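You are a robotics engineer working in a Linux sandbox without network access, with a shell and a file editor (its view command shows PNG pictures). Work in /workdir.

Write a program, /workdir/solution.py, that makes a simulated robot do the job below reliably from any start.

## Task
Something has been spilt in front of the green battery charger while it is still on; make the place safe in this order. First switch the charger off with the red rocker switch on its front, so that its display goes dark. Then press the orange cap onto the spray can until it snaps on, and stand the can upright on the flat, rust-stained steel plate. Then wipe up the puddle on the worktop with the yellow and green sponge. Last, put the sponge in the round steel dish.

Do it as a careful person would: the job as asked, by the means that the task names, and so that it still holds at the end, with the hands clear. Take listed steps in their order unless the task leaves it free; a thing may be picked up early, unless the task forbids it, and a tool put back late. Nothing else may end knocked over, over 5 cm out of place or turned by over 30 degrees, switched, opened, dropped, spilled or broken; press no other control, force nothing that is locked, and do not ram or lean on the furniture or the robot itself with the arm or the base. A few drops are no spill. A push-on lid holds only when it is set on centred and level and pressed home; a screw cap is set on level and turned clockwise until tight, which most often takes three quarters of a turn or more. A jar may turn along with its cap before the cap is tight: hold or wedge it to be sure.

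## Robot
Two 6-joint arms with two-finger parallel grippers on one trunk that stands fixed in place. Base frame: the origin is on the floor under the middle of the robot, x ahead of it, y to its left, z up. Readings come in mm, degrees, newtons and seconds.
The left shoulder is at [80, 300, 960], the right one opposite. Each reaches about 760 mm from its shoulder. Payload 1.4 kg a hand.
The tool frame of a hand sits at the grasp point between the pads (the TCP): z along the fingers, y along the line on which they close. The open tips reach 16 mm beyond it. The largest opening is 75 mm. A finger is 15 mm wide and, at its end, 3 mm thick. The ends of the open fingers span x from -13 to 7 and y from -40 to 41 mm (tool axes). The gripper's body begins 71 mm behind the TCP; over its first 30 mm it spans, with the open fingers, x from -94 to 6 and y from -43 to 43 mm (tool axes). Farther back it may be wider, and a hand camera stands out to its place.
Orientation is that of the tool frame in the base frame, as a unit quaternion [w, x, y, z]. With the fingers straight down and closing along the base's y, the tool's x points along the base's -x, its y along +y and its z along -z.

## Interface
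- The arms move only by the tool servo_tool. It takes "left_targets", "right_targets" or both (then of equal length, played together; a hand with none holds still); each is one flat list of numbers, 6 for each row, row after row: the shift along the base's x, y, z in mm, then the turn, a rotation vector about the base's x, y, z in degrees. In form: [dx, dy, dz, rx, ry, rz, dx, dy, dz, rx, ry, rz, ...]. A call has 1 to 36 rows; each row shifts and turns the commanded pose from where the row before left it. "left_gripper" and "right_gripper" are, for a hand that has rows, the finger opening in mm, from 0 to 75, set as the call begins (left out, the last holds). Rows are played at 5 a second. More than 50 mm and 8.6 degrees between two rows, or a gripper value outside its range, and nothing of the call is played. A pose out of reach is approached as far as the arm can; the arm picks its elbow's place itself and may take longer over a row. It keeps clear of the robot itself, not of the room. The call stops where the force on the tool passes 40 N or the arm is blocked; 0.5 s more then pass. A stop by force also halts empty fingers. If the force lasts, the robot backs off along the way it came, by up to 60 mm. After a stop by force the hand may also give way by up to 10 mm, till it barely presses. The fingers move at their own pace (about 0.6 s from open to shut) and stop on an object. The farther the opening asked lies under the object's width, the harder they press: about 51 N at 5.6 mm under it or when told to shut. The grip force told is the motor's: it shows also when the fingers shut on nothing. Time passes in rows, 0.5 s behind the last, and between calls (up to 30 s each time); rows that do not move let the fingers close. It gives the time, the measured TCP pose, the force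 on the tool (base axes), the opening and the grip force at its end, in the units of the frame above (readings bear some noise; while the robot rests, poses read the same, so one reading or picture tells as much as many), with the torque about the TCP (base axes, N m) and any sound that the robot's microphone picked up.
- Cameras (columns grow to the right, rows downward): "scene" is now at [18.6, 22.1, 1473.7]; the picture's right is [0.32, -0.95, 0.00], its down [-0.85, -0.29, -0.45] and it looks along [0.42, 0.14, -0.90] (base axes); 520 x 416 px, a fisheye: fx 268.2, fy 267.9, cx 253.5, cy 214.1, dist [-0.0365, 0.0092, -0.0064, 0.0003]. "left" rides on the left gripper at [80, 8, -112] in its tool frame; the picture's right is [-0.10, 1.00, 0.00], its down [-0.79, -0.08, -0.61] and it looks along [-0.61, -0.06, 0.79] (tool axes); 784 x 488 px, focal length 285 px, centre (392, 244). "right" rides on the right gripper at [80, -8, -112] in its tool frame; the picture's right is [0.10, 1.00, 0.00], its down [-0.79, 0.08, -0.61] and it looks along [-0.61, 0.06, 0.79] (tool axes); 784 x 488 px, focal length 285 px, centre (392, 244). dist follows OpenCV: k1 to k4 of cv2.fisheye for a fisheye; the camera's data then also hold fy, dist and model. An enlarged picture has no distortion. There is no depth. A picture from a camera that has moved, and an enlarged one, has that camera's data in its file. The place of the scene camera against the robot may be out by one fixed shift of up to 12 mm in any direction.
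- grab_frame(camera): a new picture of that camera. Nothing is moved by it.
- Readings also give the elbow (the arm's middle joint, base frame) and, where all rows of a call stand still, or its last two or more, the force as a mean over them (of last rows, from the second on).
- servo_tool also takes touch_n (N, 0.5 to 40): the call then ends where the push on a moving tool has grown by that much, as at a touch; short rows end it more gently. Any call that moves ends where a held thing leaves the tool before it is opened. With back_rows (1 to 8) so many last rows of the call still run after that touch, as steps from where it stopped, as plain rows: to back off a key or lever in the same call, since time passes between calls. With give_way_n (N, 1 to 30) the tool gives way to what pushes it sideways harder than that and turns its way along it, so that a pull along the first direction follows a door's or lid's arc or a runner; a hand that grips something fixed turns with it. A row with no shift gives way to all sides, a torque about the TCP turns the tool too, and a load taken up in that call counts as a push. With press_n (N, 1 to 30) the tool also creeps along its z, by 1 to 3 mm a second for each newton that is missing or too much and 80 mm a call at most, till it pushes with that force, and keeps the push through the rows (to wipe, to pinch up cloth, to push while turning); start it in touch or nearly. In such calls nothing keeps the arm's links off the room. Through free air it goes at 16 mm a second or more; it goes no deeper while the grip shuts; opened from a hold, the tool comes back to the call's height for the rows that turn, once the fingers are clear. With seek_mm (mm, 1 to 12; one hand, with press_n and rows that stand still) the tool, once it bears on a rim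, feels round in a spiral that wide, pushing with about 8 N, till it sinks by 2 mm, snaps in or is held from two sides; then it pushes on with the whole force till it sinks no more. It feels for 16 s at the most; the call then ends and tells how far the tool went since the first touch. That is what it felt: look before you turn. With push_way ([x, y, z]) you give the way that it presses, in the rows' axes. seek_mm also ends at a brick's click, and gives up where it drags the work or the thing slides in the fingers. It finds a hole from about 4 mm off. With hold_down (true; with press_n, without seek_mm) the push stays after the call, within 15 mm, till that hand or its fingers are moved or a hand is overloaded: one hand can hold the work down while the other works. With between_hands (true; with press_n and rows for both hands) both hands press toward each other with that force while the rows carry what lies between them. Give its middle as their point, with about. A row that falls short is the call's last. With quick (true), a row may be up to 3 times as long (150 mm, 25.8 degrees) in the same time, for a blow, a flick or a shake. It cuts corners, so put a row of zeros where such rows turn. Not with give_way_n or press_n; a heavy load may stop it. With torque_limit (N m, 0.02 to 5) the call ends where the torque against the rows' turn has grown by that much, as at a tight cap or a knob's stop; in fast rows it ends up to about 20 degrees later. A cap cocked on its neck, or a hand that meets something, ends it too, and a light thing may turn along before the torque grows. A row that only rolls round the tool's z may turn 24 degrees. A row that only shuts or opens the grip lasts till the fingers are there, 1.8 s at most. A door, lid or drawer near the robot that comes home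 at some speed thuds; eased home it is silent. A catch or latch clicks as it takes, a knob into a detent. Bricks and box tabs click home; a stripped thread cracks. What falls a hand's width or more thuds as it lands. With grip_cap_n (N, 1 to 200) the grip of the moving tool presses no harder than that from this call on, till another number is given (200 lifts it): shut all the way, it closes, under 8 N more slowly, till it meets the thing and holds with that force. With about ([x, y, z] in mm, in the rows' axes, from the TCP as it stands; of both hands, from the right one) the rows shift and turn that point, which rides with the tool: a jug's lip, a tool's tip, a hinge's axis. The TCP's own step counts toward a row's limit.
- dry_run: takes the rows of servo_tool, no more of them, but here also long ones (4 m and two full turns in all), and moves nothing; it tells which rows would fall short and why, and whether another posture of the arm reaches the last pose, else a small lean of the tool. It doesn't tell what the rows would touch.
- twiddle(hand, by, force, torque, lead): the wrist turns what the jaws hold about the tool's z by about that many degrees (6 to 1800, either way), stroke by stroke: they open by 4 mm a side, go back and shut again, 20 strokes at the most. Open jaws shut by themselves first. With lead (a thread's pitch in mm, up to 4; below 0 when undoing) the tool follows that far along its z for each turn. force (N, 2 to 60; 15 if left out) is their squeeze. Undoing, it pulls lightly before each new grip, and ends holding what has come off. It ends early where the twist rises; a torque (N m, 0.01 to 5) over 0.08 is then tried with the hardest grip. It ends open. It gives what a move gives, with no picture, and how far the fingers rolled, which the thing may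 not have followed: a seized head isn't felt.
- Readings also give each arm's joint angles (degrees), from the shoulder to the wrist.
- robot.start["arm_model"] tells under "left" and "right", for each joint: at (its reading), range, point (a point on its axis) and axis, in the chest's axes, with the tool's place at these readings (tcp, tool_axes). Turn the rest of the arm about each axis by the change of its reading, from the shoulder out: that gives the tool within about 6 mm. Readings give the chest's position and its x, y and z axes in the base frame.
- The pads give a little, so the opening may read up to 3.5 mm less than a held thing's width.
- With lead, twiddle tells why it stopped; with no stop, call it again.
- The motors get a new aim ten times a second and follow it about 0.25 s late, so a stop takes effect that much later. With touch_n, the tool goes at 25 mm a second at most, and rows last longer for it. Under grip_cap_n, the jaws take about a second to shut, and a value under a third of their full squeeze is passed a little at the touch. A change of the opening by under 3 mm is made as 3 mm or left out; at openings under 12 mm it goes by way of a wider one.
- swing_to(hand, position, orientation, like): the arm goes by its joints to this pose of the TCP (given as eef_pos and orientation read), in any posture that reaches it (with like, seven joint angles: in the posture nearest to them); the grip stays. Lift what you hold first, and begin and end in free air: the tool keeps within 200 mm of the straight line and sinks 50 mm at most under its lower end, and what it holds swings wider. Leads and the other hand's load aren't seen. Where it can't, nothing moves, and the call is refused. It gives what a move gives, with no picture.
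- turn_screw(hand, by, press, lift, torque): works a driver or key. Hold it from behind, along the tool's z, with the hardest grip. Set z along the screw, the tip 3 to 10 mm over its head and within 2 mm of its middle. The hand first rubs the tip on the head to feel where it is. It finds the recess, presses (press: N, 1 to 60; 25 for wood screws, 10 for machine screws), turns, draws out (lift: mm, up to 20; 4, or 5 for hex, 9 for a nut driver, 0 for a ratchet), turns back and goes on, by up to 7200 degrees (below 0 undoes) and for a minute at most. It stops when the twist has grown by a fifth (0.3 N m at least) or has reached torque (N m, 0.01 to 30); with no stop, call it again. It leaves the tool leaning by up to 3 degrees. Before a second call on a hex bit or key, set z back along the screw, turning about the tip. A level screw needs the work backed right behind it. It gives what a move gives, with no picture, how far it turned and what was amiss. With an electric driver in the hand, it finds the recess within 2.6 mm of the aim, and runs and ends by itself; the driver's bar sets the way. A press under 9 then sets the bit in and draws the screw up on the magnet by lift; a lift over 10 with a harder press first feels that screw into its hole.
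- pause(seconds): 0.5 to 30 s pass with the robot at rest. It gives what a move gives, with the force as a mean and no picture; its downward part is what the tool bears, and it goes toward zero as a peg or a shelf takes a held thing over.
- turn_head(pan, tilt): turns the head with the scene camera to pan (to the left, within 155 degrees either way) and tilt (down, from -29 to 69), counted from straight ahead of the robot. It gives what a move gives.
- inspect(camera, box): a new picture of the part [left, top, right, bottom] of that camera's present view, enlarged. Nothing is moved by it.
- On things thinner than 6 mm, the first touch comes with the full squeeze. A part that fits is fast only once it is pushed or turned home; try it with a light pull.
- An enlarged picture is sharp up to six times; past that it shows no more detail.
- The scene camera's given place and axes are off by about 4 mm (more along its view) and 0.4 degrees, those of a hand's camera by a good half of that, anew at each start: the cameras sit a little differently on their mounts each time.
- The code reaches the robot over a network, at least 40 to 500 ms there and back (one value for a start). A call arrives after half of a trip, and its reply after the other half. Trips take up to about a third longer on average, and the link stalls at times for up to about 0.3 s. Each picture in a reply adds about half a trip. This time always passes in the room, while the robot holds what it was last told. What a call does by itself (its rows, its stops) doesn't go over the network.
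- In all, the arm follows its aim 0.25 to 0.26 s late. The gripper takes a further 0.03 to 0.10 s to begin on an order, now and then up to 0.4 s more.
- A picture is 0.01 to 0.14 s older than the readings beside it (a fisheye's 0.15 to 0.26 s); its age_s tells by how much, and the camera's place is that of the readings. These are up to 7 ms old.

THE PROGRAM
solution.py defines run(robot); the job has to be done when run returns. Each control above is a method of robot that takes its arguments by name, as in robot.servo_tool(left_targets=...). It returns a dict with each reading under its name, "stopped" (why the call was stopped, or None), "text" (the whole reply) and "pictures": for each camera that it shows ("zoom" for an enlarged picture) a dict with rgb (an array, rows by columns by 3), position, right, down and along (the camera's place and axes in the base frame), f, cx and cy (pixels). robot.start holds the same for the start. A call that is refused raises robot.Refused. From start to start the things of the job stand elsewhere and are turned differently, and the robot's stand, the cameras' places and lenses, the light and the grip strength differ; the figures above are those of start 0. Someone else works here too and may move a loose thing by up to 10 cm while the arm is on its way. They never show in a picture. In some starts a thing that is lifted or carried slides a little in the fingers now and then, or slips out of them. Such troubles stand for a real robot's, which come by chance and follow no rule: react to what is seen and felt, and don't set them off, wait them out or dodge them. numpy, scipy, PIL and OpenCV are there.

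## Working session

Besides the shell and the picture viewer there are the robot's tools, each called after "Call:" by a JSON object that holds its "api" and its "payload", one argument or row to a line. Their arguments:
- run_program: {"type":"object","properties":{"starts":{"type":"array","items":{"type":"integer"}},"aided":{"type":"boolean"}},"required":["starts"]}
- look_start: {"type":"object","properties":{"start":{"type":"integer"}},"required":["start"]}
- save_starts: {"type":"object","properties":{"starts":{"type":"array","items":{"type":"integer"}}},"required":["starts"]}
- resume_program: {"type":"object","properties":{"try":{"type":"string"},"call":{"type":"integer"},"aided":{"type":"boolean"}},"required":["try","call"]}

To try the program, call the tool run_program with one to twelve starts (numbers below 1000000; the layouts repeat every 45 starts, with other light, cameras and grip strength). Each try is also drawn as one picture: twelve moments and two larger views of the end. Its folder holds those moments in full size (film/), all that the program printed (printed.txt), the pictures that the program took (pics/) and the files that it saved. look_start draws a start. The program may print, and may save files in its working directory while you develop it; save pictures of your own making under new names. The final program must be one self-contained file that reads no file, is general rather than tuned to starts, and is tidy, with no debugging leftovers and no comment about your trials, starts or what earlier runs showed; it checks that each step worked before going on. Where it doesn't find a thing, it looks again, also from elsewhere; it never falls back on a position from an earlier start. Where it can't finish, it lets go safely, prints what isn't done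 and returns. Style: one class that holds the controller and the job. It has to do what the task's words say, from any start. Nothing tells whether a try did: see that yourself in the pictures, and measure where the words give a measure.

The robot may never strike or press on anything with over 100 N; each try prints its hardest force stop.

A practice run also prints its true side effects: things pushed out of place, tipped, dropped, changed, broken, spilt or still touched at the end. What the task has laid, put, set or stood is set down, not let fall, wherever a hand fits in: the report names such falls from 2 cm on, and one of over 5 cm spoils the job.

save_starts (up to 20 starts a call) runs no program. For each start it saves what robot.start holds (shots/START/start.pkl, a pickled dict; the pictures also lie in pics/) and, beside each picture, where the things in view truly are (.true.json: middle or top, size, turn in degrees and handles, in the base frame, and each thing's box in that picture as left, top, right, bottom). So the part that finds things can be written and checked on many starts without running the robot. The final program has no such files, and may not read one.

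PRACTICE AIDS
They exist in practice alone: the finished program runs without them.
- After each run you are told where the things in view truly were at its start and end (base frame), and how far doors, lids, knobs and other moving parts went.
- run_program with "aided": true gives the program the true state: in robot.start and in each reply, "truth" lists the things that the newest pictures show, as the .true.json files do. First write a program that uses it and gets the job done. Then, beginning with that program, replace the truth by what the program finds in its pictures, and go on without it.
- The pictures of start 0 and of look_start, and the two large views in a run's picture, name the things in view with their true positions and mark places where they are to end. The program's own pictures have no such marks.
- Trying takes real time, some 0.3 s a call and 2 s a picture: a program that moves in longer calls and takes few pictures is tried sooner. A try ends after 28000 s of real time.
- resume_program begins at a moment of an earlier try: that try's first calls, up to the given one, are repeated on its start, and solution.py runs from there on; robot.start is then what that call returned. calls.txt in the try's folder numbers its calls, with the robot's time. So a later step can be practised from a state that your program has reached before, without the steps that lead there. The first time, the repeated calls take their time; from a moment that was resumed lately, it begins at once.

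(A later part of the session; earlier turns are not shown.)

```bash
cd /workdir && python3 dev/sum.py 032 && cat runs/032_start56/log.txt | cut -c1-220 | sed -n 1,140p
```

```text
24 settles 45 x1.2 unmet ['4.8/1.8'] ['fit17_cap:0.47', 'fit45_sponge:0.61', 'fit46_sponge:0.55'] press; click; snap; wet 1424; wet None
26 settles 39 x1.3 unmet [] ['fit12_cap:0.58', 'fit13_cap:0.54', 'fit17_cap:0.55'] press; click; snap; wet 1391; wet None
29 settles 46 x1.2 unmet [] ['fit15_cap:0.54', 'fit17_cap:0.50'] press; click; snap; wet 1401; STOP row 2 (right hand): the held thing left the tool; the comma; wet None
31 settles 61 x1.3 unmet ['7.2/3.5'] ['fit17_cap:0.47'] press; click; snap; wet 1436; STOP row 3 (right hand): the held thing left the tool; the comma; wet None; stow_sponge ('the sponge is not in the dish')
33 settles 50 x1.3 unmet [] ['fit12_cap:0.59', 'fit13_cap:0.59', 'fit15_cap:0.61', 'fit17_cap:0.55', 'fit43_sponge:0.51'] press; click; snap; wet 1445; wet None
34 settles 42 x1.3 unmet ['2.5/1.8', '5.0/5.0'] ['fit13_cap:0.61', 'fit14_cap:0.49', 'fit15_cap:0.50', 'fit17_cap:0.48', 'fit19_cap:0.47'] press; click; snap; wet 1399; STOP row 2 (right hand): the held thing left the tool; the comma; wet None
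35 settles 47 x1.4 unmet ['4.0/1.8'] ['fit13_cap:0.56', 'fit17_cap:0.50', 'fit33_cappedcan:0.61'] press; click; snap; wet 1304; SHORTrow 4 (row 4: the arm can't take that pose from this posture; short by 5.0 mm an; SHORTrow 1 (row 1: the arm can't take that pose from this posture; short by 19.0 mm a; wipe ('the right arm does not reach so far'); STOP row 2 (right hand): the held thing left the tool; the comma; wet None; stow_sponge ('the sponge is not in the dish'); stow_sponge ('there is no free way to the sponge'); stow_sponge ('there is no free way to the sponge'); stow_sponge ('there is no free way to the sponge'); stow_sponge ('there is no free way to the sponge')
40 settles 39 x1.3 unmet [] ['fit15_cap:0.56', 'fit17_cap:0.51', 'fit19_cap:0.55'] press; click; snap; wet 1383; wet None
43 settles 49 x1.4 unmet [] ['fit17_cap:0.59'] press; click; snap; wet 1334; STOP row 5 (right hand): the held thing left the tool; the comma; STOP row 2 (right hand): the held thing left the tool; the comma; wet None
51 settles 51 x1.3 unmet ['6.8/4.0'] ['fit17_cap:0.53', 'fit44_sponge:0.61'] press; click; snap; wet 1398; STOP row 4 (right hand): the held thing left the tool; the comma; wet None
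56 settles 64 x1.7 unmet ['7.4/2.0', '15.1/1.6', '5.7/2.0', '16.8/1.6', '5.1/2.0', '16.1/1.6', '4.6/2.0', '17.2/1.6', '4.7/2.0', '16.5/1.6'] ['fit12_cap:0.54', 'fit13_cap:0.60', 'fit17_cap:0.56', 'fit19_cap:0.54', 'fit26_cap:0.54', 'fit28_cap:0.53', 'fit33_cap:0.60', 'fit35_cap:0.53', 'fit37_cap:0.51', 'fit42_cap:0.59', 'fit44_cap:0.51', 'fit46_cap:0.53', 'fit51_cap:0.59', 'fit53_cap:0.52', 'fit55_cap:0.57'] press; click; cap_can ('the left hand does not get to its place'); cap_can ('the left hand does not get to its place'); cap_can ('the left hand does not get to its place'); cap_can ('the left hand does not get to its place'); cap_can ('the left hand does not get to its place'); [t312 park/travel n5 [-69.3 -25 thud]
63 settles 49 x1.3 unmet [] ['fit17_cap:0.56'] press; click; snap; wet 1417; wet None
STEP unfold
t4 wrapped/unfold n9 [-29.2 212.1 112.] > [239.7 521.6 1108.2] op75 g0
t8 wrapped/unfold n9 [-30.6 -212.4 112.3] > [237.4 -518.7 1108.4] op75 g0
STEP switch_off
SURVEY sc03 460.0 can [502.8 206.4] 0; cap [550.1 91.3] -0; charger [750.9 194.] -0; plate [573.5 320.5] 0; sponge [607.4 -262.] 75; dish [615. -427.] 0;
t16 press_rocker/grip n5 [0. 0. 0.] > [239.8 523.2 1109.1] op0 g39
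t18 press_rocker/travel n3 [0.7 -36.9 -3.5] > [242.5 487.3 1109.6] op0 g40 SETTLE x1 w9 miss [ 2.2 0.2 2.4 -0.1 -0.1 -0. ] bias [0. 0. 0.]
t22 press_rocker/travel n15 [247.6 -308.6 16.] > [486.7 178.1 1127.] op0 g39 SETTLE x1 w9 miss [ 3.8 1.1 -0.7 -0.2 0.2 0.1] bias [0. 0. 0.]
t24 press_rocker/travel n6 [74.8 -73.4 -66.4] > [562. 104.1 1060.7] op0 g39 SETTLE x1 w9 miss [ 0.7 1.5 -2.8 0.3 0.5 -0.1] bias [0. 0. 0.]
fit05_rocker press_rocker/sight d [1.5 -10.4 18.5] rot [-2.3 -2. -0.7] share 1.00 shift [ -1.5 10.4 -18.5] skew [0. 0. 0.]
t26 switch_off/press_rocker n6 [46.5 3.1 -20.8] > [607.3 116.9 1022.7] op0 g40 SETTLE x1 w4 miss [-0.2 0.2 -3.4 0.2 0.7 0. ] bias [0. 0. 0.]
fit06_rocker press_rocker/sight d [-0.8 3.1 -2.3] rot [-1.6 -1. 0.3] share 1.00 shift [ -0.7  7.3 -16.2] skew [0. 0. 0.]
t29 switch_off/press_rocker n7 [31.2 16.1 -40.9] > [640.7 129.2 985.6] op0 g39
t30 switch_off/press_rocker n4 [1. -0.3 -2.2] > [641.5 127.9 982.6] op0 g40 SETTLE x2 w1.8 miss [ 0.4 0.9 0.6 -0. -0.5 -0. ] bias [ 1.1 -0.3 -2.2]
t36 press_rocker/press n27 [13. -0.9 -4.1] > [651.9 126.1 967.9] op0 g39 click
t37 switch_off/press_rocker n1 [-23.2 -1.2 11.2] > [634. 128.5 985.5] op0 g40
t39 switch_off/press_rocker n3 [-57.5 -17.9 56.9] > [576.2 108. 1037.3] op0 g39
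t42 display_glow/travel n5 [-7.6 91.2 63.1] > [569.6 200.4 1096.4] op0 g39 SETTLE x1 w9 miss [-0.9 -0.7 6.5 -0.4 -0.8 -0.2] bias [ 1.1 -0.3 -2.2]
t46 display_glow/travel n17 [-276.9 369.9 -7.4] > [287.1 568.8 1094.9] op0 g39 SETTLE x1 w9 miss [ 2.9 1.2 5.1 0.3 -0.9 0. ] bias [ 1.1 -0.3 -2.2]
t48 display_glow/grip n5 [0. 0. 0.] > [288.1 570.4 1095.7] op75 g0
fit07_charger display_glow/display_glow d [11.1 0.6 -62.] rot [4.4 4. -0.3] share 0.63
GLOW 0.0
t52 park/travel n10 [-51.2 -52.9 11.6] > [238.7 519.8 1105.6] op75 g0 SETTLE x1 w9 miss [ 1.3 0.2 4.4 -0.2 -0.7 0.3] bias [ 1.1 -0.3 -2.2]
STEP cap_can
SURVEY sc10 460.0 can [502.8 206.4] 0; cap [550.1 91.3] -0; charger [751.1 194.1] -0; plate [573.5 320.5] 0; sponge [607.4 -262.] 75; dish [615. -427.] 0;
t58 take_cap/grip n5 [0. 0. 0.] > [238.8 519.8 1106.1] op75 g0
t63 take_cap/travel n18 [223.6 -438.6 -137.7] > [461.9 81.6 972.4] op75 g0 SETTLE x1 w9 miss [-1.5 1.9 1.6 0.2 0.1 0.3] bias [ 1.1 -0.3 -2.2]
fit11_cap take_cap/sight d [-5.5 -5.3 0.2] rot [-2.3 -2.6 0.3] share 0.81 shift [ 7.7 10. -13. ] skew [2.3 2.6 0. ]
t66 cap_can/take_cap n6 [33.8 4.5 -33.] > [502.9 86.1 944.] op75 g0 SETTLE x1 w4 miss [-0.6 1.  1.  0.4 -0.3 0.2] bias [ 1.1 -0.3 -2.2]
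fit12_cap take_cap/sight d [1.3 2.5 0.1] rot [0.3 -0.2 -0.1] share 0.54 shift [ 6.5  7.7 -12.8] skew [ 2.  2.8 -0. ]
t68 cap_can/take_cap n7 [47.4 7.7 -7.5] > [549.4 89.5 937.9] op75 g0
t70 cap_can/take_cap n5 [0.6 1.6 1.] > [550.4 92. 938.9] op75 g0 SETTLE x2 w1.8 miss [-0.4 -0.7 0.1 0.2 -0. -0. ] bias [ 1.6 1.3 -1.2]
fit13_cap take_cap/sight d [1. 0.4 -0.3] rot [0.3 -0.4 0.2] share 0.60 shift [ 5.7  7.5 -12.5] skew [ 1.7 3.2 -0. ]
t72 take_up/grip n5 [0. 0. 0.] > [550.5 91.7 939.2] op65 g51
t73 cap_can/take_cap n3 [0.4 0.1 31.9] > [549.8 93.3 959.4] op65 g51
fit14_cap cap_can/take_cap d [0.2 0.6 0.5] rot [-0.4 0.2 -0.1] share 0.65
t77 snap_cap/travel n7 [-67.7 -19.3 76.5] > [482.8 75.6 1034.2] op65 g51 SETTLE x1 w9 miss [ 1.6 -1.6 6.8 -0.4 -0.8 0. ] bias [ 1.6 1.3 -1.2]
t79 snap_cap/travel n8 [-48.2 80.3 76.4] > [436.2 152.5 1114.7] op65 g51 SETTLE x1 w9 miss [-0.3 -0.9 3.2 -0.3 -0.7 -0.2] bias [ 1.6 1.3 -1.2]
t81 snap_cap/travel n6 [-26.5 75.4 38.9] > [410.4 229.3 1153.8] op65 g50 SETTLE x1 w9 miss [-0.1 -1.9 3.5 -0.5 -0.7 -0.2] bias [ 1.6 1.3 -1.2]
fit15_cap snap_cap/align_cap d [-1.3 1. -0.] rot [0.9 1. -0.1] share 0.65
fit16_can snap_cap/align_cap d [11.5 5.9 -8.5] rot [0.8 0.5 0.] share 0.80 shift [-6.9 3.4 -5.2] skew [ 0.9 2.7 -0. ]
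t83 cap_can/snap_cap n2 [16.2 1.4 -15.8] > [409.6 225.9 1153.3] op65 g52 SETTLE x1 w5 miss [ 1.2 -0.4 0.4 -0.2 0.1 0.4] bias [ 1.6 1.3 -1.2]
fit17_cap snap_cap/align_cap d [-0. 0.1 -0.1] rot [-0. 0.1 -0.1] share 0.56
fit18_can snap_cap/align_cap d [0.7 -0.2 -1.8] rot [0.2 0.7 0.1] share 0.79 shift [-9.2 3.9 -4.8] skew [ 0.7 1.9 -0. ]
t86 cap_can/snap_cap n9 [50.2 -11.2 -43.4] > [460.8 215.8 1107.7] op65 g50 SETTLE x1 w5 miss [-1.2 -1.  1.1 -0.2 -0. -0. ] bias [ 1.6 1.3 -1.2]
t88 cap_can/snap_cap n7 [43.9 -10.3 0.3] > [504.3 207. 1104.] op65 g52
t89 cap_can/snap_cap n5 [-0.8 -2.3 4.3] > [503.6 203.6 1107.3] op65 g51 SETTLE x2 w3 miss [ 0.  1.7 1.5 -0.1 -0.2 0.2] bias [ 1. -0.3 3.2]
t91 cap_can/snap_cap n4 [0.1 0.8 -23.6] > [503.9 204.1 1093.8] op65 g51
t92 cap_can/snap_cap n4 [-0. 2. -7.7] > [502. 205.4 1093.] op65 g51
t94 cap_can/snap_cap n4 [1.5 0.2 -6.9] > [505.6 204.5 1092.8] op65 g51
t95 cap_can/snap_cap n4 [-1.7 1. -6.8] > [505.9 204.5 1092.3] op65 g51 SETTLE x4 w2 miss [-2.3 0.8 -7.  0.3 1.3 -0. ] bias [ -1.6  2. -20. ]
fit19_cap snap_cap/align_cap d [-0.2 -0.2 -0.] rot [-0. 0.6 -0.] share 0.54
fit20_can snap_cap/align_cap d [-9.5 -1.1 2.3] rot [-0.2 0.1 0.4] share 0.79 shift [ 0.2 4.8 -7. ] skew [ 0.9 1.8 -0. ]
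t98 cap_can/snap_cap n5 [-11.9 -1.2 -6.6] > [512.3 204.6 1092.] op65 g51
t99 cap_can/snap_cap n5 [-8. 0.2 -0.1] > [511. 204.1 1092.9] op65 g51
t101 cap_can/snap_cap n5 [-6.4 1.7 -0.1] > [504.5 205.1 1093.5] op65 g51
t103 cap_can/snap_cap n5 [0.1 1. -0.] > [504.9 205.2 1093.4] op65 g51 SETTLE x4 w1.6 miss [ -1.4  0.3 -15.  0.1  5.1 -0. ] bias [-16.  4.7 -20. ]
TROUBLE cap_can RuntimeError('the left hand does not get to its place')
STEP regroup
t105 park/travel n4 [-31.8 3.1 89.8] > [456.5 212.8 1140.2] op65 g51
t106 park/travel n3 [16.7 -3.6 19.9] > [469.2 209.4 1167.3] op65 g51 SETTLE x2 w9 miss [ 3.7 -0.7 -0.8 -0.3 -0.2 0.1] bias [-1.3 0.9 3.7]
t109 park/travel n11 [-178.8 240.9 -42.9] > [292.7 452.2 1125.] op65 g50 SETTLE x1 w9 miss [ 3.3 -1.8 -1.4 -0.2 -0.1 0.2] bias [-1.3 0.9 3.7]
t111 park/travel n4 [-54.3 71. -13.9] > [236.4 521.5 1114.1] op65 g50 SETTLE x1 w9 miss [ 3.6 -1.5 -4.1 -0.7 0.4 -0.1] bias [-1.3 0.9 3.7]
t113 regroup/grip n5 [0. 0. 0.] > [237.9 -520.1 1111.9] op75 g0
STEP cap_can
SURVEY sc23 460.0 can [508.9 206.3] 0; charger [751. 194.] -0; plate [573.5 320.5] 0; sponge [607.4 -262.] 75; dish [615. -427.] 0;
t122 snap_cap/travel n19 [176.4 -296.8 42.7] > [411.9 225.9 1153.6] op65 g50 SETTLE x1 w9 miss [ 4.9 -0.1 -1.7 -0.1 0.2 -0. ] bias [-1.3 0.9 3.7]
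fit24_cap snap_cap/align_cap d [0.8 -0.7 -0.1] rot [-0.3 -1.7 -0.3] share 0.64
fit25_can snap_cap/align_cap d [11.2 -1.1 -2.9] rot [0.2 0.8 -0.] share 0.80 shift [-12.7  6.3 -5.7] skew [ 0.7 1. -0. ]
t123 cap_can/snap_cap n3 [13.3 1.1 4.] > [412.6 226.1 1159.4] op65 g51 SETTLE x1 w5 miss [ 4.2 0. -2. -0.3 0.  0.1] bias [-1.3 0.9 3.7]
fit26_cap snap_cap/align_cap d [-0.3 0.4 0.2] rot [-0.3 -0.4 0.] share 0.54
fit27_can snap_cap/align_cap d [-1.2 2.3 -1.3] rot [0. 0.5 -0.2] share 0.84 shift [-12.5  4.  -5.3] skew [ 0.7 0.5 -0. ]
t126 cap_can/snap_cap n9 [48.6 -8.7 -47.1] > [463.6 215.5 1108.5] op65 g50 SETTLE x1 w5 miss [ 2.5 -0.7 0.2 -0.5 -0.1 -0. ] bias [-1.3 0.9 3.7]
t129 cap_can/snap_cap n8 [44.1 -9.3 0.4] > [509. 205.7 1105.2] op65 g51
t130 cap_can/snap_cap n5 [1. -0.3 3.2] > [508.9 205.6 1110.8] op65 g51 SETTLE x2 w3 miss [ 1.2 -0.1 -2.1 0.1 0.4 -0. ] bias [-0.2 0.8 6.8]
t132 cap_can/snap_cap n4 [-0. 0. -23.6] > [508.4 205.7 1092.4] op65 g51
t133 cap_can/snap_cap n4 [1.6 -0.1 -6.5] > [510.4 206.2 1091.9] op65 g50
t135 cap_can/snap_cap n4 [-0.2 -0.8 -6.] > [510.6 205.8 1091.5] op65 g50
t136 cap_can/snap_cap n4 [-0.4 -0.4 -5.7] > [510.2 204.4 1090.8] op65 g50 SETTLE x4 w2 miss [-0.1 1.1 -5.6 0.  0.8 -0. ] bias [ 0.6  0.7 -16.3]
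fit28_cap snap_cap/align_cap d [-0.1 -0. 0.2] rot [-0.3 0.4 0.] share 0.53
fit29_can snap_cap/align_cap d [-10.7 -3.4 -0.5] rot [-0.1 0.1 -0.1] share 0.77 shift [-1.9 7.3 -4.8] skew [ 0.8 0.4 -0. ]
t138 cap_can/snap_cap n4 [-11. -3.5 -12.8] > [518.4 206.9 1092.9] op65 g51
t140 cap_can/snap_cap n5 [-7.9 -3. -3.8] > [517.3 205.8 1093.3] op65 g50
t142 cap_can/snap_cap n5 [-6.3 0.8 -0.] > [514.5 205. 1094.4] op65 g51
t144 cap_can/snap_cap n6 [-2.2 1.8 -0.] > [512.2 204.2 1094.6] op65 g51 SETTLE x4 w1.6 miss [ -2.2  1.2 -16.6  0.3  5.7  0.1] bias [-16.  0.4 -20. ]
TROUBLE cap_can RuntimeError('the left hand does not get to its place')
STEP regroup
t147 park/travel n5 [-49.5 8.9 114.7] > [443.4 213.5 1172.2] op65 g50
t148 park/travel n2 [14.7 -0.7 20.2] > [458. 213.4 1193.6] op65 g50 SETTLE x2 w9 miss [ 1.8 -0.5 1.2 -0.1 -0.4 -0.1] bias [-1.2 -0.1 0.4]
t151 park/travel n10 [-143.3 205.7 -63.9] > [314.6 416.3 1128.1] op65 g51 SETTLE x1 w9 miss [ 3.1 1.3 1.4 -0.6 -0.3 0.2] bias [-1.2 -0.1 0.4]
t153 park/travel n6 [-76.1 102.2 -22.2] > [237. 518.4 1108.5] op65 g51 SETTLE x1 w9 miss [ 3.  1.6 1.5 -0.2 -0.1 0.4] bias [-1.2 -0.1 0.4]
t154 regroup/grip n5 [0. 0. 0.] > [238.2 -520.3 1112.2] op75 g0
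STEP cap_can
SURVEY sc32 460.0 can [516.7 202.1] 0; charger [751. 194.] -0; plate [573.5 320.5] 0; sponge [607.4 -262.] 75; dish [615. -427.] 0;
t164 snap_cap/travel n19 [184.3 -300.7 48.8] > [421.1 220.5 1155.8] op65 g50 SETTLE x1 w9 miss [ 4.1 1.9 1.3 -0.3 -0.4 -0.1] bias [-1.2 -0.1 0.4]
fit33_cap snap_cap/align_cap d [-0. 0.2 -0.2] rot [-0. -0.5 -0.2] share 0.60
fit34_can snap_cap/align_cap d [10.4 0.9 0.8] rot [0.6 0.1 0.3] share 0.80 shift [-12.6  7.7 -6.1] skew [ 0.1 0.3 -0. ]
t166 cap_can/snap_cap n3 [11.4 1.3 3.] > [421.1 219.8 1158.4] op65 g50 SETTLE x1 w5 miss [ 4.3 2.  0.5 0.1 -0.3 0.3] bias [-1.2 -0.1 0.4]
fit35_cap snap_cap/align_cap d [0.1 0.1 0.] rot [0.1 -0.3 -0.1] share 0.53
fit36_can snap_cap/align_cap d [0.4 2.3 -1.3] rot [0.2 0.3 -0.4] share 0.79 shift [-13.6  5.8 -5.3] skew [-0. -0. -0.]
t169 cap_can/snap_cap n9 [49.3 -9.1 -48.9] > [472.6 208.4 1108.3] op65 g50 SETTLE x1 w5 miss [ 1.5 2.1 0.5 0. -0.2 0.1] bias [-1.2 -0.1 0.4]
t171 cap_can/snap_cap n8 [44.1 -9.6 0.4] > [516.6 199.7 1103.8] op65 g51
t173 cap_can/snap_cap n5 [1.4 1.2 4.5] > [519. 200.1 1108.5] op65 g50 SETTLE x2 w3 miss [-0.9 0.7 0.3 0.2 0.3 0.3] bias [0.1 0.9 4.8]
t174 cap_can/snap_cap n4 [-0. 0.2 -23.6] > [517.7 199.9 1091.8] op65 g50
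t176 cap_can/snap_cap n4 [0.3 0.5 -5.9] > [518.2 200.9 1091.] op65 g51
t177 cap_can/snap_cap n4 [-0.1 -0.1 -5.2] > [517.6 200. 1090.7] op65 g50
t179 cap_can/snap_cap n4 [0.5 0.9 -4.9] > [517.4 201.2 1090.3] op65 g50 SETTLE x4 w2 miss [ 0.7 -0.4 -5.  0.3 0.9 -0. ] bias [ 1.3  2.1 -15.6]
fit37_cap snap_cap/align_cap d [-0.4 0.1 0.3] rot [0.1 0.8 0.] share 0.51
fit38_can snap_cap/align_cap d [-11.1 0.7 -0.5] rot [-0.1 0. -0.] share 0.79 shift [-2.5 5. -4.7] skew [ 0.1 -0. -0. ]
t181 cap_can/snap_cap n4 [-10.8 -0.5 -12.5] > [525.9 198.7 1092.5] op65 g50
t183 cap_can/snap_cap n5 [-7.1 1.9 -4.5] > [524.5 199.4 1093.3] op65 g51
t184 cap_can/snap_cap n5 [-5.9 0.8 -0.1] > [523.9 199.7 1093.5] op65 g50
t186 cap_can/snap_cap n5 [-4.3 1.4 -0.] > [520. 200. 1094.1] op65 g50 SETTLE x4 w1.6 miss [ -2.  0.7 -16.  0.3  5.3 -0.3] bias [-16.  6.7 -20. ]
TROUBLE cap_can RuntimeError('the left hand does not get to its place')
STEP regroup
t188 park/travel n3 [-21.4 3.8 71.1] > [482. 210.1 1119.7] op65 g50
t190 park/travel n3 [16.5 -4.9 19.6] > [494.1 206.9 1148.8] op65 g50 SETTLE x2 w9 miss [ 4. -2.3 -2. -0.7 0.3 0. ] bias [-1.5 1.7 4.4]
t193 park/travel n13 [-232.1 275.6 -32.] > [262.5 478.6 1115.4] op65 g50 SETTLE x1 w9 miss [ 4.5 1.6 -1.6 -0.6 0.2 -0.3] bias [-1.5 1.7 4.4]
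t194 park/travel n3 [-25.2 41.8 -6.5] > [237.2 519.2 1108.7] op65 g51 SETTLE x1 w9 miss [ 2.8 0.8 1.3 0.2 -0.1 0.1] bias [-1.5 1.7 4.4]
t196 regroup/grip n5 [0. 0. 0.] > [238.4 -520.4 1112.3] op75 g0
STEP cap_can
SURVEY sc41 460.0 can [519.2 200.4] -0; charger [751. 194.1] -0; plate [573.5 320.5] 0; sponge [607.4 -262.] 75; dish [615. -427.] 0;
t206 snap_cap/travel n19 [186.5 -303.6 48.9] > [424.5 220.3 1158.5] op65 g50 SETTLE x1 w9 miss [ 3.3 -0.3 -1.7 -0.3 0.4 -0.2] bias [-1.5 1.7 4.4]
fit42_cap snap_cap/align_cap d [0.2 -0.3 0.2] rot [0.1 -0.2 -0.1] share 0.59
fit43_can snap_cap/align_cap d [12.3 -3.1 0.8] rot [0.1 0.1 0.1] share 0.79 shift [-15.1  8.4 -5.8] skew [-0. -0.2 -0. ]
t208 cap_can/snap_cap n3 [12.8 -1.3 1.2] > [424.9 221.9 1158.3] op65 g50 SETTLE x1 w5 miss [ 2.9 -1.4 -1.3 -0.4 0.3 -0.3] bias [-1.5 1.7 4.4]
fit44_cap snap_cap/align_cap d [0.4 0.2 -0.6] rot [0.1 -0.1 -0.1] share 0.51
fit45_can snap_cap/align_cap d [-0.8 1.9 -0.9] rot [-0. 0.3 -0.] share 0.79 shift [-14.8  6.5 -5.3] skew [-0. -0.4 -0. ]
t210 cap_can/snap_cap n9 [47.8 -8.6 -46.4] > [474.5 209.9 1109.9] op65 g50 SETTLE x1 w5 miss [ 1.7 -0.8 -0.9 -0.5 0.2 -0. ] bias [-1.5 1.7 4.4]
t213 cap_can/snap_cap n8 [44.1 -9.9 0.4] > [518.7 198.9 1105.2] op65 g50
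t214 cap_can/snap_cap n5 [1.2 0.3 3.4] > [519.3 200. 1110.7] op65 g50 SETTLE x2 w3 miss [ 0.8 -0.7 -1.7 0.1 0.1 0.2] bias [-0.2 2.1 7.8]
t216 cap_can/snap_cap n4 [-0.1 -0.1 -23.6] > [518.6 200.5 1091.7] op65 g51
t218 cap_can/snap_cap n4 [1.3 -1.3 -5.6] > [520.9 199.2 1091.6] op65 g50
t219 cap_can/snap_cap n4 [-0.7 0.2 -5.5] > [519.8 198.9 1091.2] op65 g50
t221 cap_can/snap_cap n4 [0.2 0.2 -5.1] > [519.3 199.2 1090.] op65 g50 SETTLE x4 w2 miss [ 0.8 0.1 -4.5 -0.  0.2 0.4] bias [ 1.3  1.5 -12.4]
fit46_cap snap_cap/align_cap d [-1. 0. 0.4] rot [-0.2 0.7 -0.2] share 0.53
fit47_can snap_cap/align_cap d [-12.7 0.1 -1.] rot [-0. -0. -0.1] share 0.79 shift [-2.1 6.4 -4.4] skew [-0. -0.4 -0. ]
t222 cap_can/snap_cap n4 [-11.6 -0.7 -12.5] > [529.1 198. 1093.2] op65 g50
t224 cap_can/snap_cap n5 [-7.7 0. -7.6] > [528. 197.7 1093.4] op65 g50
t226 cap_can/snap_cap n5 [-6.5 1.5 -0.1] > [526.6 197.5 1094.1] op65 g50
```

View /workdir/runs/032_start56/film.png

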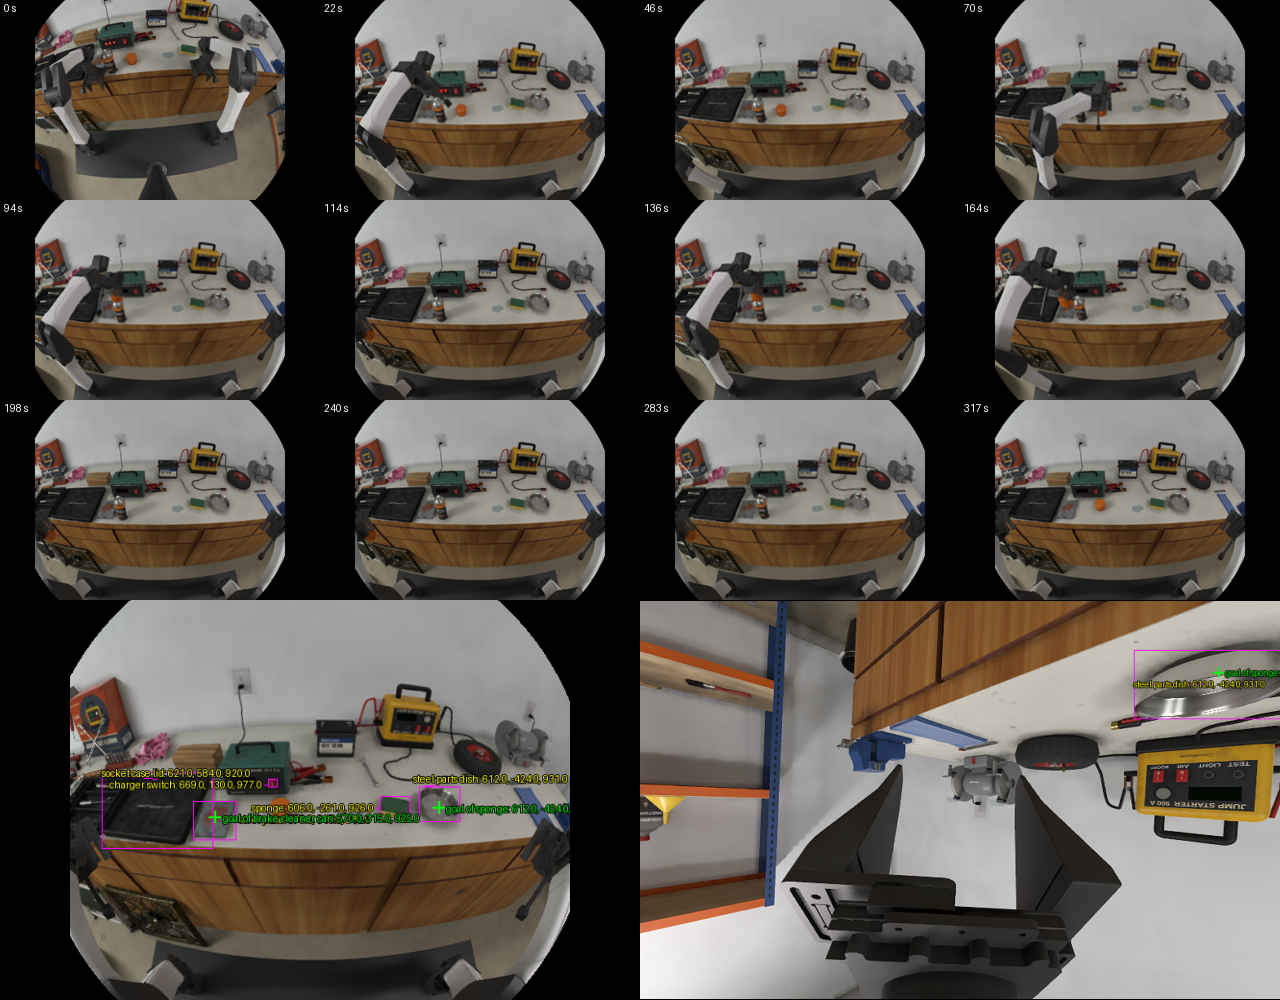

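```bash
cd /workdir && cat mont.py | head -30; python3 mont.py v/m1.png 3 0.6 runs/032_start56/fit16_can.jpg runs/032_start56/fit18_can.jpg runs/032_start56/fit20_can.jpg runs/032_start56/fit15_cap.jpg runs/032_start56/fit17_cap.jpg runs/032_start56/fit19_cap.jpg; cat runs/032_start56/log.txt | cut -c1-220 | tail -32; for d in runs/032_*; do echo $d; grep "fit.*_can snap_cap" $d/log.txt | cut -c1-140 | head -4; done
```

```text
import cv2,numpy as np,sys
def mont(files,cols,out,scale=1.0,crop=None):
    ims=[]
    for f in files:
        im=cv2.imread(f) if isinstance(f,str) else f
        if crop: im=im[crop[1]:crop[3],crop[0]:crop[2]]
        if scale!=1: im=cv2.resize(im,None,fx=scale,fy=scale,interpolation=cv2.INTER_CUBIC if scale>1 else cv2.INTER_AREA)
        ims.append(im)
    H=max(i.shape[0] for i in ims);W=max(i.shape[1] for i in ims)
    rows=(len(ims)+cols-1)//cols
    M=np.zeros((rows*H,cols*W,3),np.uint8)
    for k,im in enumerate(ims):
        M[k//cols*H:k//cols*H+im.shape[0],k%cols*W:k%cols*W+im.shape[1]]=im
    cv2.imwrite(out,M)
if __name__=='__main__':
    mont(sys.argv[4:],int(sys.argv[2]),sys.argv[1],float(sys.argv[3]))
t256 cap_can/snap_cap n8 [44.1 -9.7 0.4] > [522. 196.1 1104.1] op65 g50
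t258 cap_can/snap_cap n5 [2.3 1.4 4.1] > [524. 197.6 1107.6] op65 g50 SETTLE x2 w3 miss [ 0.5 -0.2 1.  0.  0.2 0. ] bias [0.2 1.5 5.5]
t259 cap_can/snap_cap n4 [-0.1 -0. -23.6] > [524.6 197.7 1091.4] op65 g50
t261 cap_can/snap_cap n4 [-0.1 -0.4 -5.6] > [525.2 197.1 1090.6] op65 g50
t262 cap_can/snap_cap n4 [-0.6 0.6 -4.9] > [523.8 197.2 1090.1] op65 g50
t264 cap_can/snap_cap n4 [0.7 0.4 -4.5] > [522.8 198.1 1089.4] op65 g50 SETTLE x4 w2 miss [ 1.7 -0.7 -4.3 -0.  0.5 -0. ] bias [ 1.6  1. -13.4]
fit55_cap snap_cap/align_cap d [-0.5 -0.2 -0.2] rot [0.3 0.9 -0.1] share 0.57
fit56_can snap_cap/align_cap d [-12. -1. -1.7] rot [0.1 -0.1 0.] share 0.79 shift [-2.7 6.6 -4. ] skew [-0.1 -0.5 -0. ]
t266 cap_can/snap_cap n4 [-11. -3.2 -12.5] > [532.1 197.8 1093.] op65 g50
t267 cap_can/snap_cap n5 [-7.2 -1.4 -6.7] > [531.1 197.4 1093.6] op65 g50
t269 cap_can/snap_cap n5 [-6. 0.2 -0.] > [530.1 196.6 1093.9] op65 g50
t271 cap_can/snap_cap n5 [-4.3 3.3 -0.] > [527.4 196.9 1094.5] op65 g50 SETTLE x4 w1.6 miss [ -2.9  0.9 -16.2  0.4  5.7  0. ] bias [-16.  3.4 -20. ]
TROUBLE cap_can RuntimeError('the left hand does not get to its place')
STEP regroup
t274 park/travel n5 [-51.8 12.5 108.1] > [453.9 211.3 1166.] op65 g51
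t275 park/travel n2 [16.2 -2.2 20.2] > [470.1 209.3 1188.2] op65 g50 SETTLE x2 w9 miss [ 2. -0.1 0.5 -0.2 0.1 0.4] bias [0.3 1.5 0.4]
t278 park/travel n12 [-184.8 260. -61.6] > [287.3 467.3 1121.4] op65 g50 SETTLE x1 w9 miss [ 0.7 2.  4.3 -0.6 -0.1 0.5] bias [0.3 1.5 0.4]
t280 park/travel n4 [-47.9 50.6 -15.7] > [238.8 519.2 1108.6] op65 g50 SETTLE x1 w9 miss [ 1.2 0.8 1.4 -0.4 0.2 0.4] bias [0.3 1.5 0.4]
t282 regroup/grip n5 [0. 0. 0.] > [238.6 -520.5 1112.4] op75 g0
STEP let_go
SURVEY sc59 460.0 can [528.7 192.2] -0; charger [751.1 194.1] -0; plate [573.5 320.5] 0; sponge [607.4 -262.] 75; dish [615. -427.] 0;
t290 let_go/travel n9 [89.5 -182.4 -87.3] > [325.8 335.6 1022.6] op65 g50 SETTLE x1 w9 miss [ 2.5 2.3 3.5 -0.6 -0.3 0.2] bias [0.3 1.5 0.4]
t294 let_go/travel n16 [224.6 -367. -48.4] > [553.1 -27.1 971.9] op65 g50 SETTLE x1 w9 miss [ 2.4 -0.5 4.6 -0.8 -0.3 0.2] bias [0.3 1.5 0.4]
t296 let_go/travel n6 [27.9 134.6 -8.7] > [581.3 105. 954.6] op65 g50
t297 let_go/travel n2 [0.2 -1.1 10.] > [581.4 104.3 963.5] op65 g50 SETTLE x2 w9 miss [-0.1 -0.2 0.3 0.1 0.1 0.1] bias [0.4 0.7 8.8]
t298 let_go/set_down n4 [-0.3 0.1 -18.8] > [581.5 104.3 952.7] op65 g50
t300 let_go/set_down n4 [-0.2 -0.1 -8.1] > [579.7 104.3 948.9] op65 g51 SETTLE x2 w3.5 miss [ 1.6 -0.2 -0.1 0.  0.1 -0. ] bias [0.2 0.6 5.3]
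t306 set_down/press n26 [-1.8 0.2 -10.7] > [583.8 102. 947.6] op65 g50
t308 release/grip n5 [0. 0. 0.] > [585.4 102.2 949.1] op75 g0
t310 set_down/release n8 [-82.8 33.1 17.2] > [493.9 136.5 945.4] op75 g0
t312 park/travel n5 [-69.3 -25.9 45.] > [427.4 111.2 997.5] op75 g0 thud, thud SETTLE x1 w9 miss [ 2.9 -0.2 -1.6 -0.2 -0.5 0.5] bias [0.2 0.6 5.3]
t317 park/travel n17 [-187.7 408. 114.7] > [239.1 519.3 1112.2] op75 g0 SETTLE x1 w9 miss [ 0.9 0.7 -2.2 -0.3 0.1 0. ] bias [0.2 0.6 5.3]
runs/032_start24
fit16_can snap_cap/align_cap d [-1.5 -1. -0.9] rot [-0.1 -0.4 0.] share 1.00 shift [ 9.5 -3.3 0.8] skew [-0.4 -0.1 0. ]
fit18_can snap_cap/align_cap d [-0.1 -1.8 0.2] rot [-0. -0.2 0.1] share 1.00 shift [ 9.8 -1.5 0.9] skew [-0.4 0.1 0. ]
fit20_can snap_cap/align_cap d [1.1 -3.3 1.] rot [-0.1 -0. 0.] share 0.98 shift [ 8.8 1.7 -0.1] skew [-0.3 0.1 0. ]
runs/032_start26
fit16_can snap_cap/align_cap d [8.9 -1.6 2.7] rot [-0.4 -0.7 0.1] share 0.87 shift [-2.1 2.2 4.4] skew [ 3.6 -3.2 -0. ]
fit18_can snap_cap/align_cap d [-0.8 -1.1 0.2] rot [-0.2 -0.6 -0.3] share 0.87 shift [-0.2 3.  5.1] skew [ 3.7 -2.7 -0. ]
fit20_can snap_cap/align_cap d [-2.2 -2.9 1.2] rot [-0.3 -0.2 0.3] share 0.92 shift [2.2 5.7 3.9] skew [ 4. -2.5 -0. ]
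runs/032_start29
fit16_can snap_cap/align_cap d [-5.2 7.1 0.9] rot [0.8 -0.7 0.1] share 0.93 shift [ 28.2  1.6 -13.2] skew [ 1.5 4.3 -0. ]
fit18_can snap_cap/align_cap d [0. 0.3 0.7] rot [-0.1 -0.2 -0.1] share 0.95 shift [ 28.5  1.2 -13.6] skew [ 1.5 4.5 -0. ]
fit20_can snap_cap/align_cap d [3.2 -5.1 2.3] rot [-0. 0. 0.] share 1.00 shift [ 25.2  6.3 -15.9] skew [ 1.6 4.4 -0. ]
runs/032_start31
fit16_can snap_cap/align_cap d [-2.3 3.6 5.8] rot [1.4 -0.5 0.1] share 0.88 shift [ 2.  0.3 -17.2] skew [ 2.1 3.6 -0.1]
fit18_can snap_cap/align_cap d [-3.3 1.5 1.5] rot [0.1 -0.6 0.1] share 1.00 shift [ 6.1 -1.1 -17.9] skew [ 1.9 4.1 -0.1]
fit20_can snap_cap/align_cap d [1.3 -0.2 0.7] rot [0.1 -0.1 0.] share 0.98 shift [ 4.8 -0.8 -18.6] skew [ 1.9 4.2 -0.1]
runs/032_start33
fit16_can snap_cap/align_cap d [-5.3 -9.6 2.8] rot [-0.6 -0.9 -0.4] share 0.95 shift [21.4 10.7 7.2] skew [-1.8 -2.  0. ]
fit18_can snap_cap/align_cap d [-0. -1.3 0.1] rot [-0.1 -0.7 -0.2] share 0.95 shift [22.8 11.7 8.2] skew [-1.7 -1.3 0. ]
fit20_can snap_cap/align_cap d [3.1 2.6 1.9] rot [-0. -0. 0.1] share 0.98 shift [19.7 9.1 6.3] skew [-1.6 -1.3 0. ]
runs/032_start34
fit16_can snap_cap/align_cap d [0. 0.7 2.8] rot [-0.3 -0.8 -0.1] share 1.00 shift [12.5 -3.9 1.2] skew [-1.8 -0. -0. ]
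fit18_can snap_cap/align_cap d [0.1 -0. 0.1] rot [-0. -0.3 0.1] share 1.00 shift [12.8 -4.  1.7] skew [-1.7 0.3 0. ]
fit20_can snap_cap/align_cap d [0.9 -0.8 0.9] rot [-0. -0. -0.] share 1.00 shift [11.9 -3.2 0.8] skew [-1.7 0.4 0. ]
runs/032_start35
fit16_can snap_cap/align_cap d [-0.1 4.9 -5.9] rot [-0.6 -0.1 -0.1] share 1.00 shift [-11.3 -14.9 -5.7] skew [-1.1 1.6 0. ]
fit18_can snap_cap/align_cap d [-0.2 0.3 -0.6] rot [-0. -0. 0.1] share 1.00 shift [-11.1 -15.2 -5.1] skew [-1.1 1.6 0. ]
fit20_can snap_cap/align_cap d [1.6 -1.8 1.8] rot [0. -0.1 0.] share 1.00 shift [-12.7 -13.4 -6.8] skew [-1.1 1.7 0. ]
runs/032_start40
fit16_can snap_cap/align_cap d [-3.2 2.4 2.4] rot [0.4 -0.5 0.1] share 1.00 shift [ 1.  -3.4 -11.8] skew [ 0.6 1.9 -0. ]
fit18_can snap_cap/align_cap d [-0.3 -0.6 0.3] rot [0. -0.3 0.] share 1.00 shift [ 1.6 -2.7 -11.7] skew [ 0.6 2.2 -0. ]
fit20_can snap_cap/align_cap d [1.4 -0.9 0.9] rot [-0. -0. 0.] share 0.97 shift [ 0.3 -1.9 -12.6] skew [ 0.6 2.2 -0. ]
runs/032_start43
fit16_can snap_cap/align_cap d [1.8 0.3 1.2] rot [1.4 -0.5 -0.2] share 0.81 shift [ 7.1 15.6 -15. ] skew [ 3.1 3.3 -0.1]
fit18_can snap_cap/align_cap d [-0.6 -2.2 0.7] rot [-0. -0.3 -0.1] share 0.83 shift [ 8.2 17.9 -15.2] skew [ 3.1 3.6 -0.1]
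fit20_can snap_cap/align_cap d [-2.5 1.9 2.5] rot [-0. -0.2 -0.1] share 0.92 shift [ 10.8 16. -17.7] skew [ 3.1 3.7 -0.1]
runs/032_start51
fit16_can snap_cap/align_cap d [-3.7 -2.5 8.1] rot [0.9 -0.6 -0.] share 1.00 shift [ 7.4 -3.8 -8.3] skew [ 1.9 1.6 -0. ]
fit18_can snap_cap/align_cap d [-1.8 -2. 0.2] rot [-0. -0.4 -0.1] share 1.00 shift [ 9.7 -1.8 -7.8] skew [ 2. 2. -0.]
fit20_can snap_cap/align_cap d [2.6 3.2 0.5] rot [-0.1 -0.1 0.1] share 0.93 shift [ 7.2 -5.1 -8.4] skew [ 2.  2.1 -0. ]
runs/032_start56
fit16_can snap_cap/align_cap d [11.5 5.9 -8.5] rot [0.8 0.5 0.] share 0.80 shift [-6.9 3.4 -5.2] skew [ 0.9 2.7 -0. ]
fit18_can snap_cap/align_cap d [0.7 -0.2 -1.8] rot [0.2 0.7 0.1] share 0.79 shift [-9.2 3.9 -4.8] skew [ 0.7 1.9 -0. ]
fit20_can snap_cap/align_cap d [-9.5 -1.1 2.3] rot [-0.2 0.1 0.4] share 0.79 shift [ 0.2 4.8 -7. ] skew [ 0.9 1.8 -0. ]
fit25_can snap_cap/align_cap d [11.2 -1.1 -2.9] rot [0.2 0.8 -0.] share 0.80 shift [-12.7  6.3 -5.7] skew [ 0.7 1. -0. ]
runs/032_start63
fit16_can snap_cap/align_cap d [-5.4 -4.4 0.] rot [-1.2 -0.5 -0.1] share 0.98 shift [12.8 -8.3 5.3] skew [ 0.7 -1.8 -0. ]
fit18_can snap_cap/align_cap d [-0.4 -1.8 -0.4] rot [-0.1 -0.3 -0.1] share 0.97 shift [13.7 -6.6 6.3] skew [ 0.8 -1.5 -0. ]
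fit20_can snap_cap/align_cap d [2. -2.4 1.7] rot [-0. 0. -0.2] share 1.00 shift [11.7 -4.3 4.5] skew [ 0.9 -1.5 -0. ]
```

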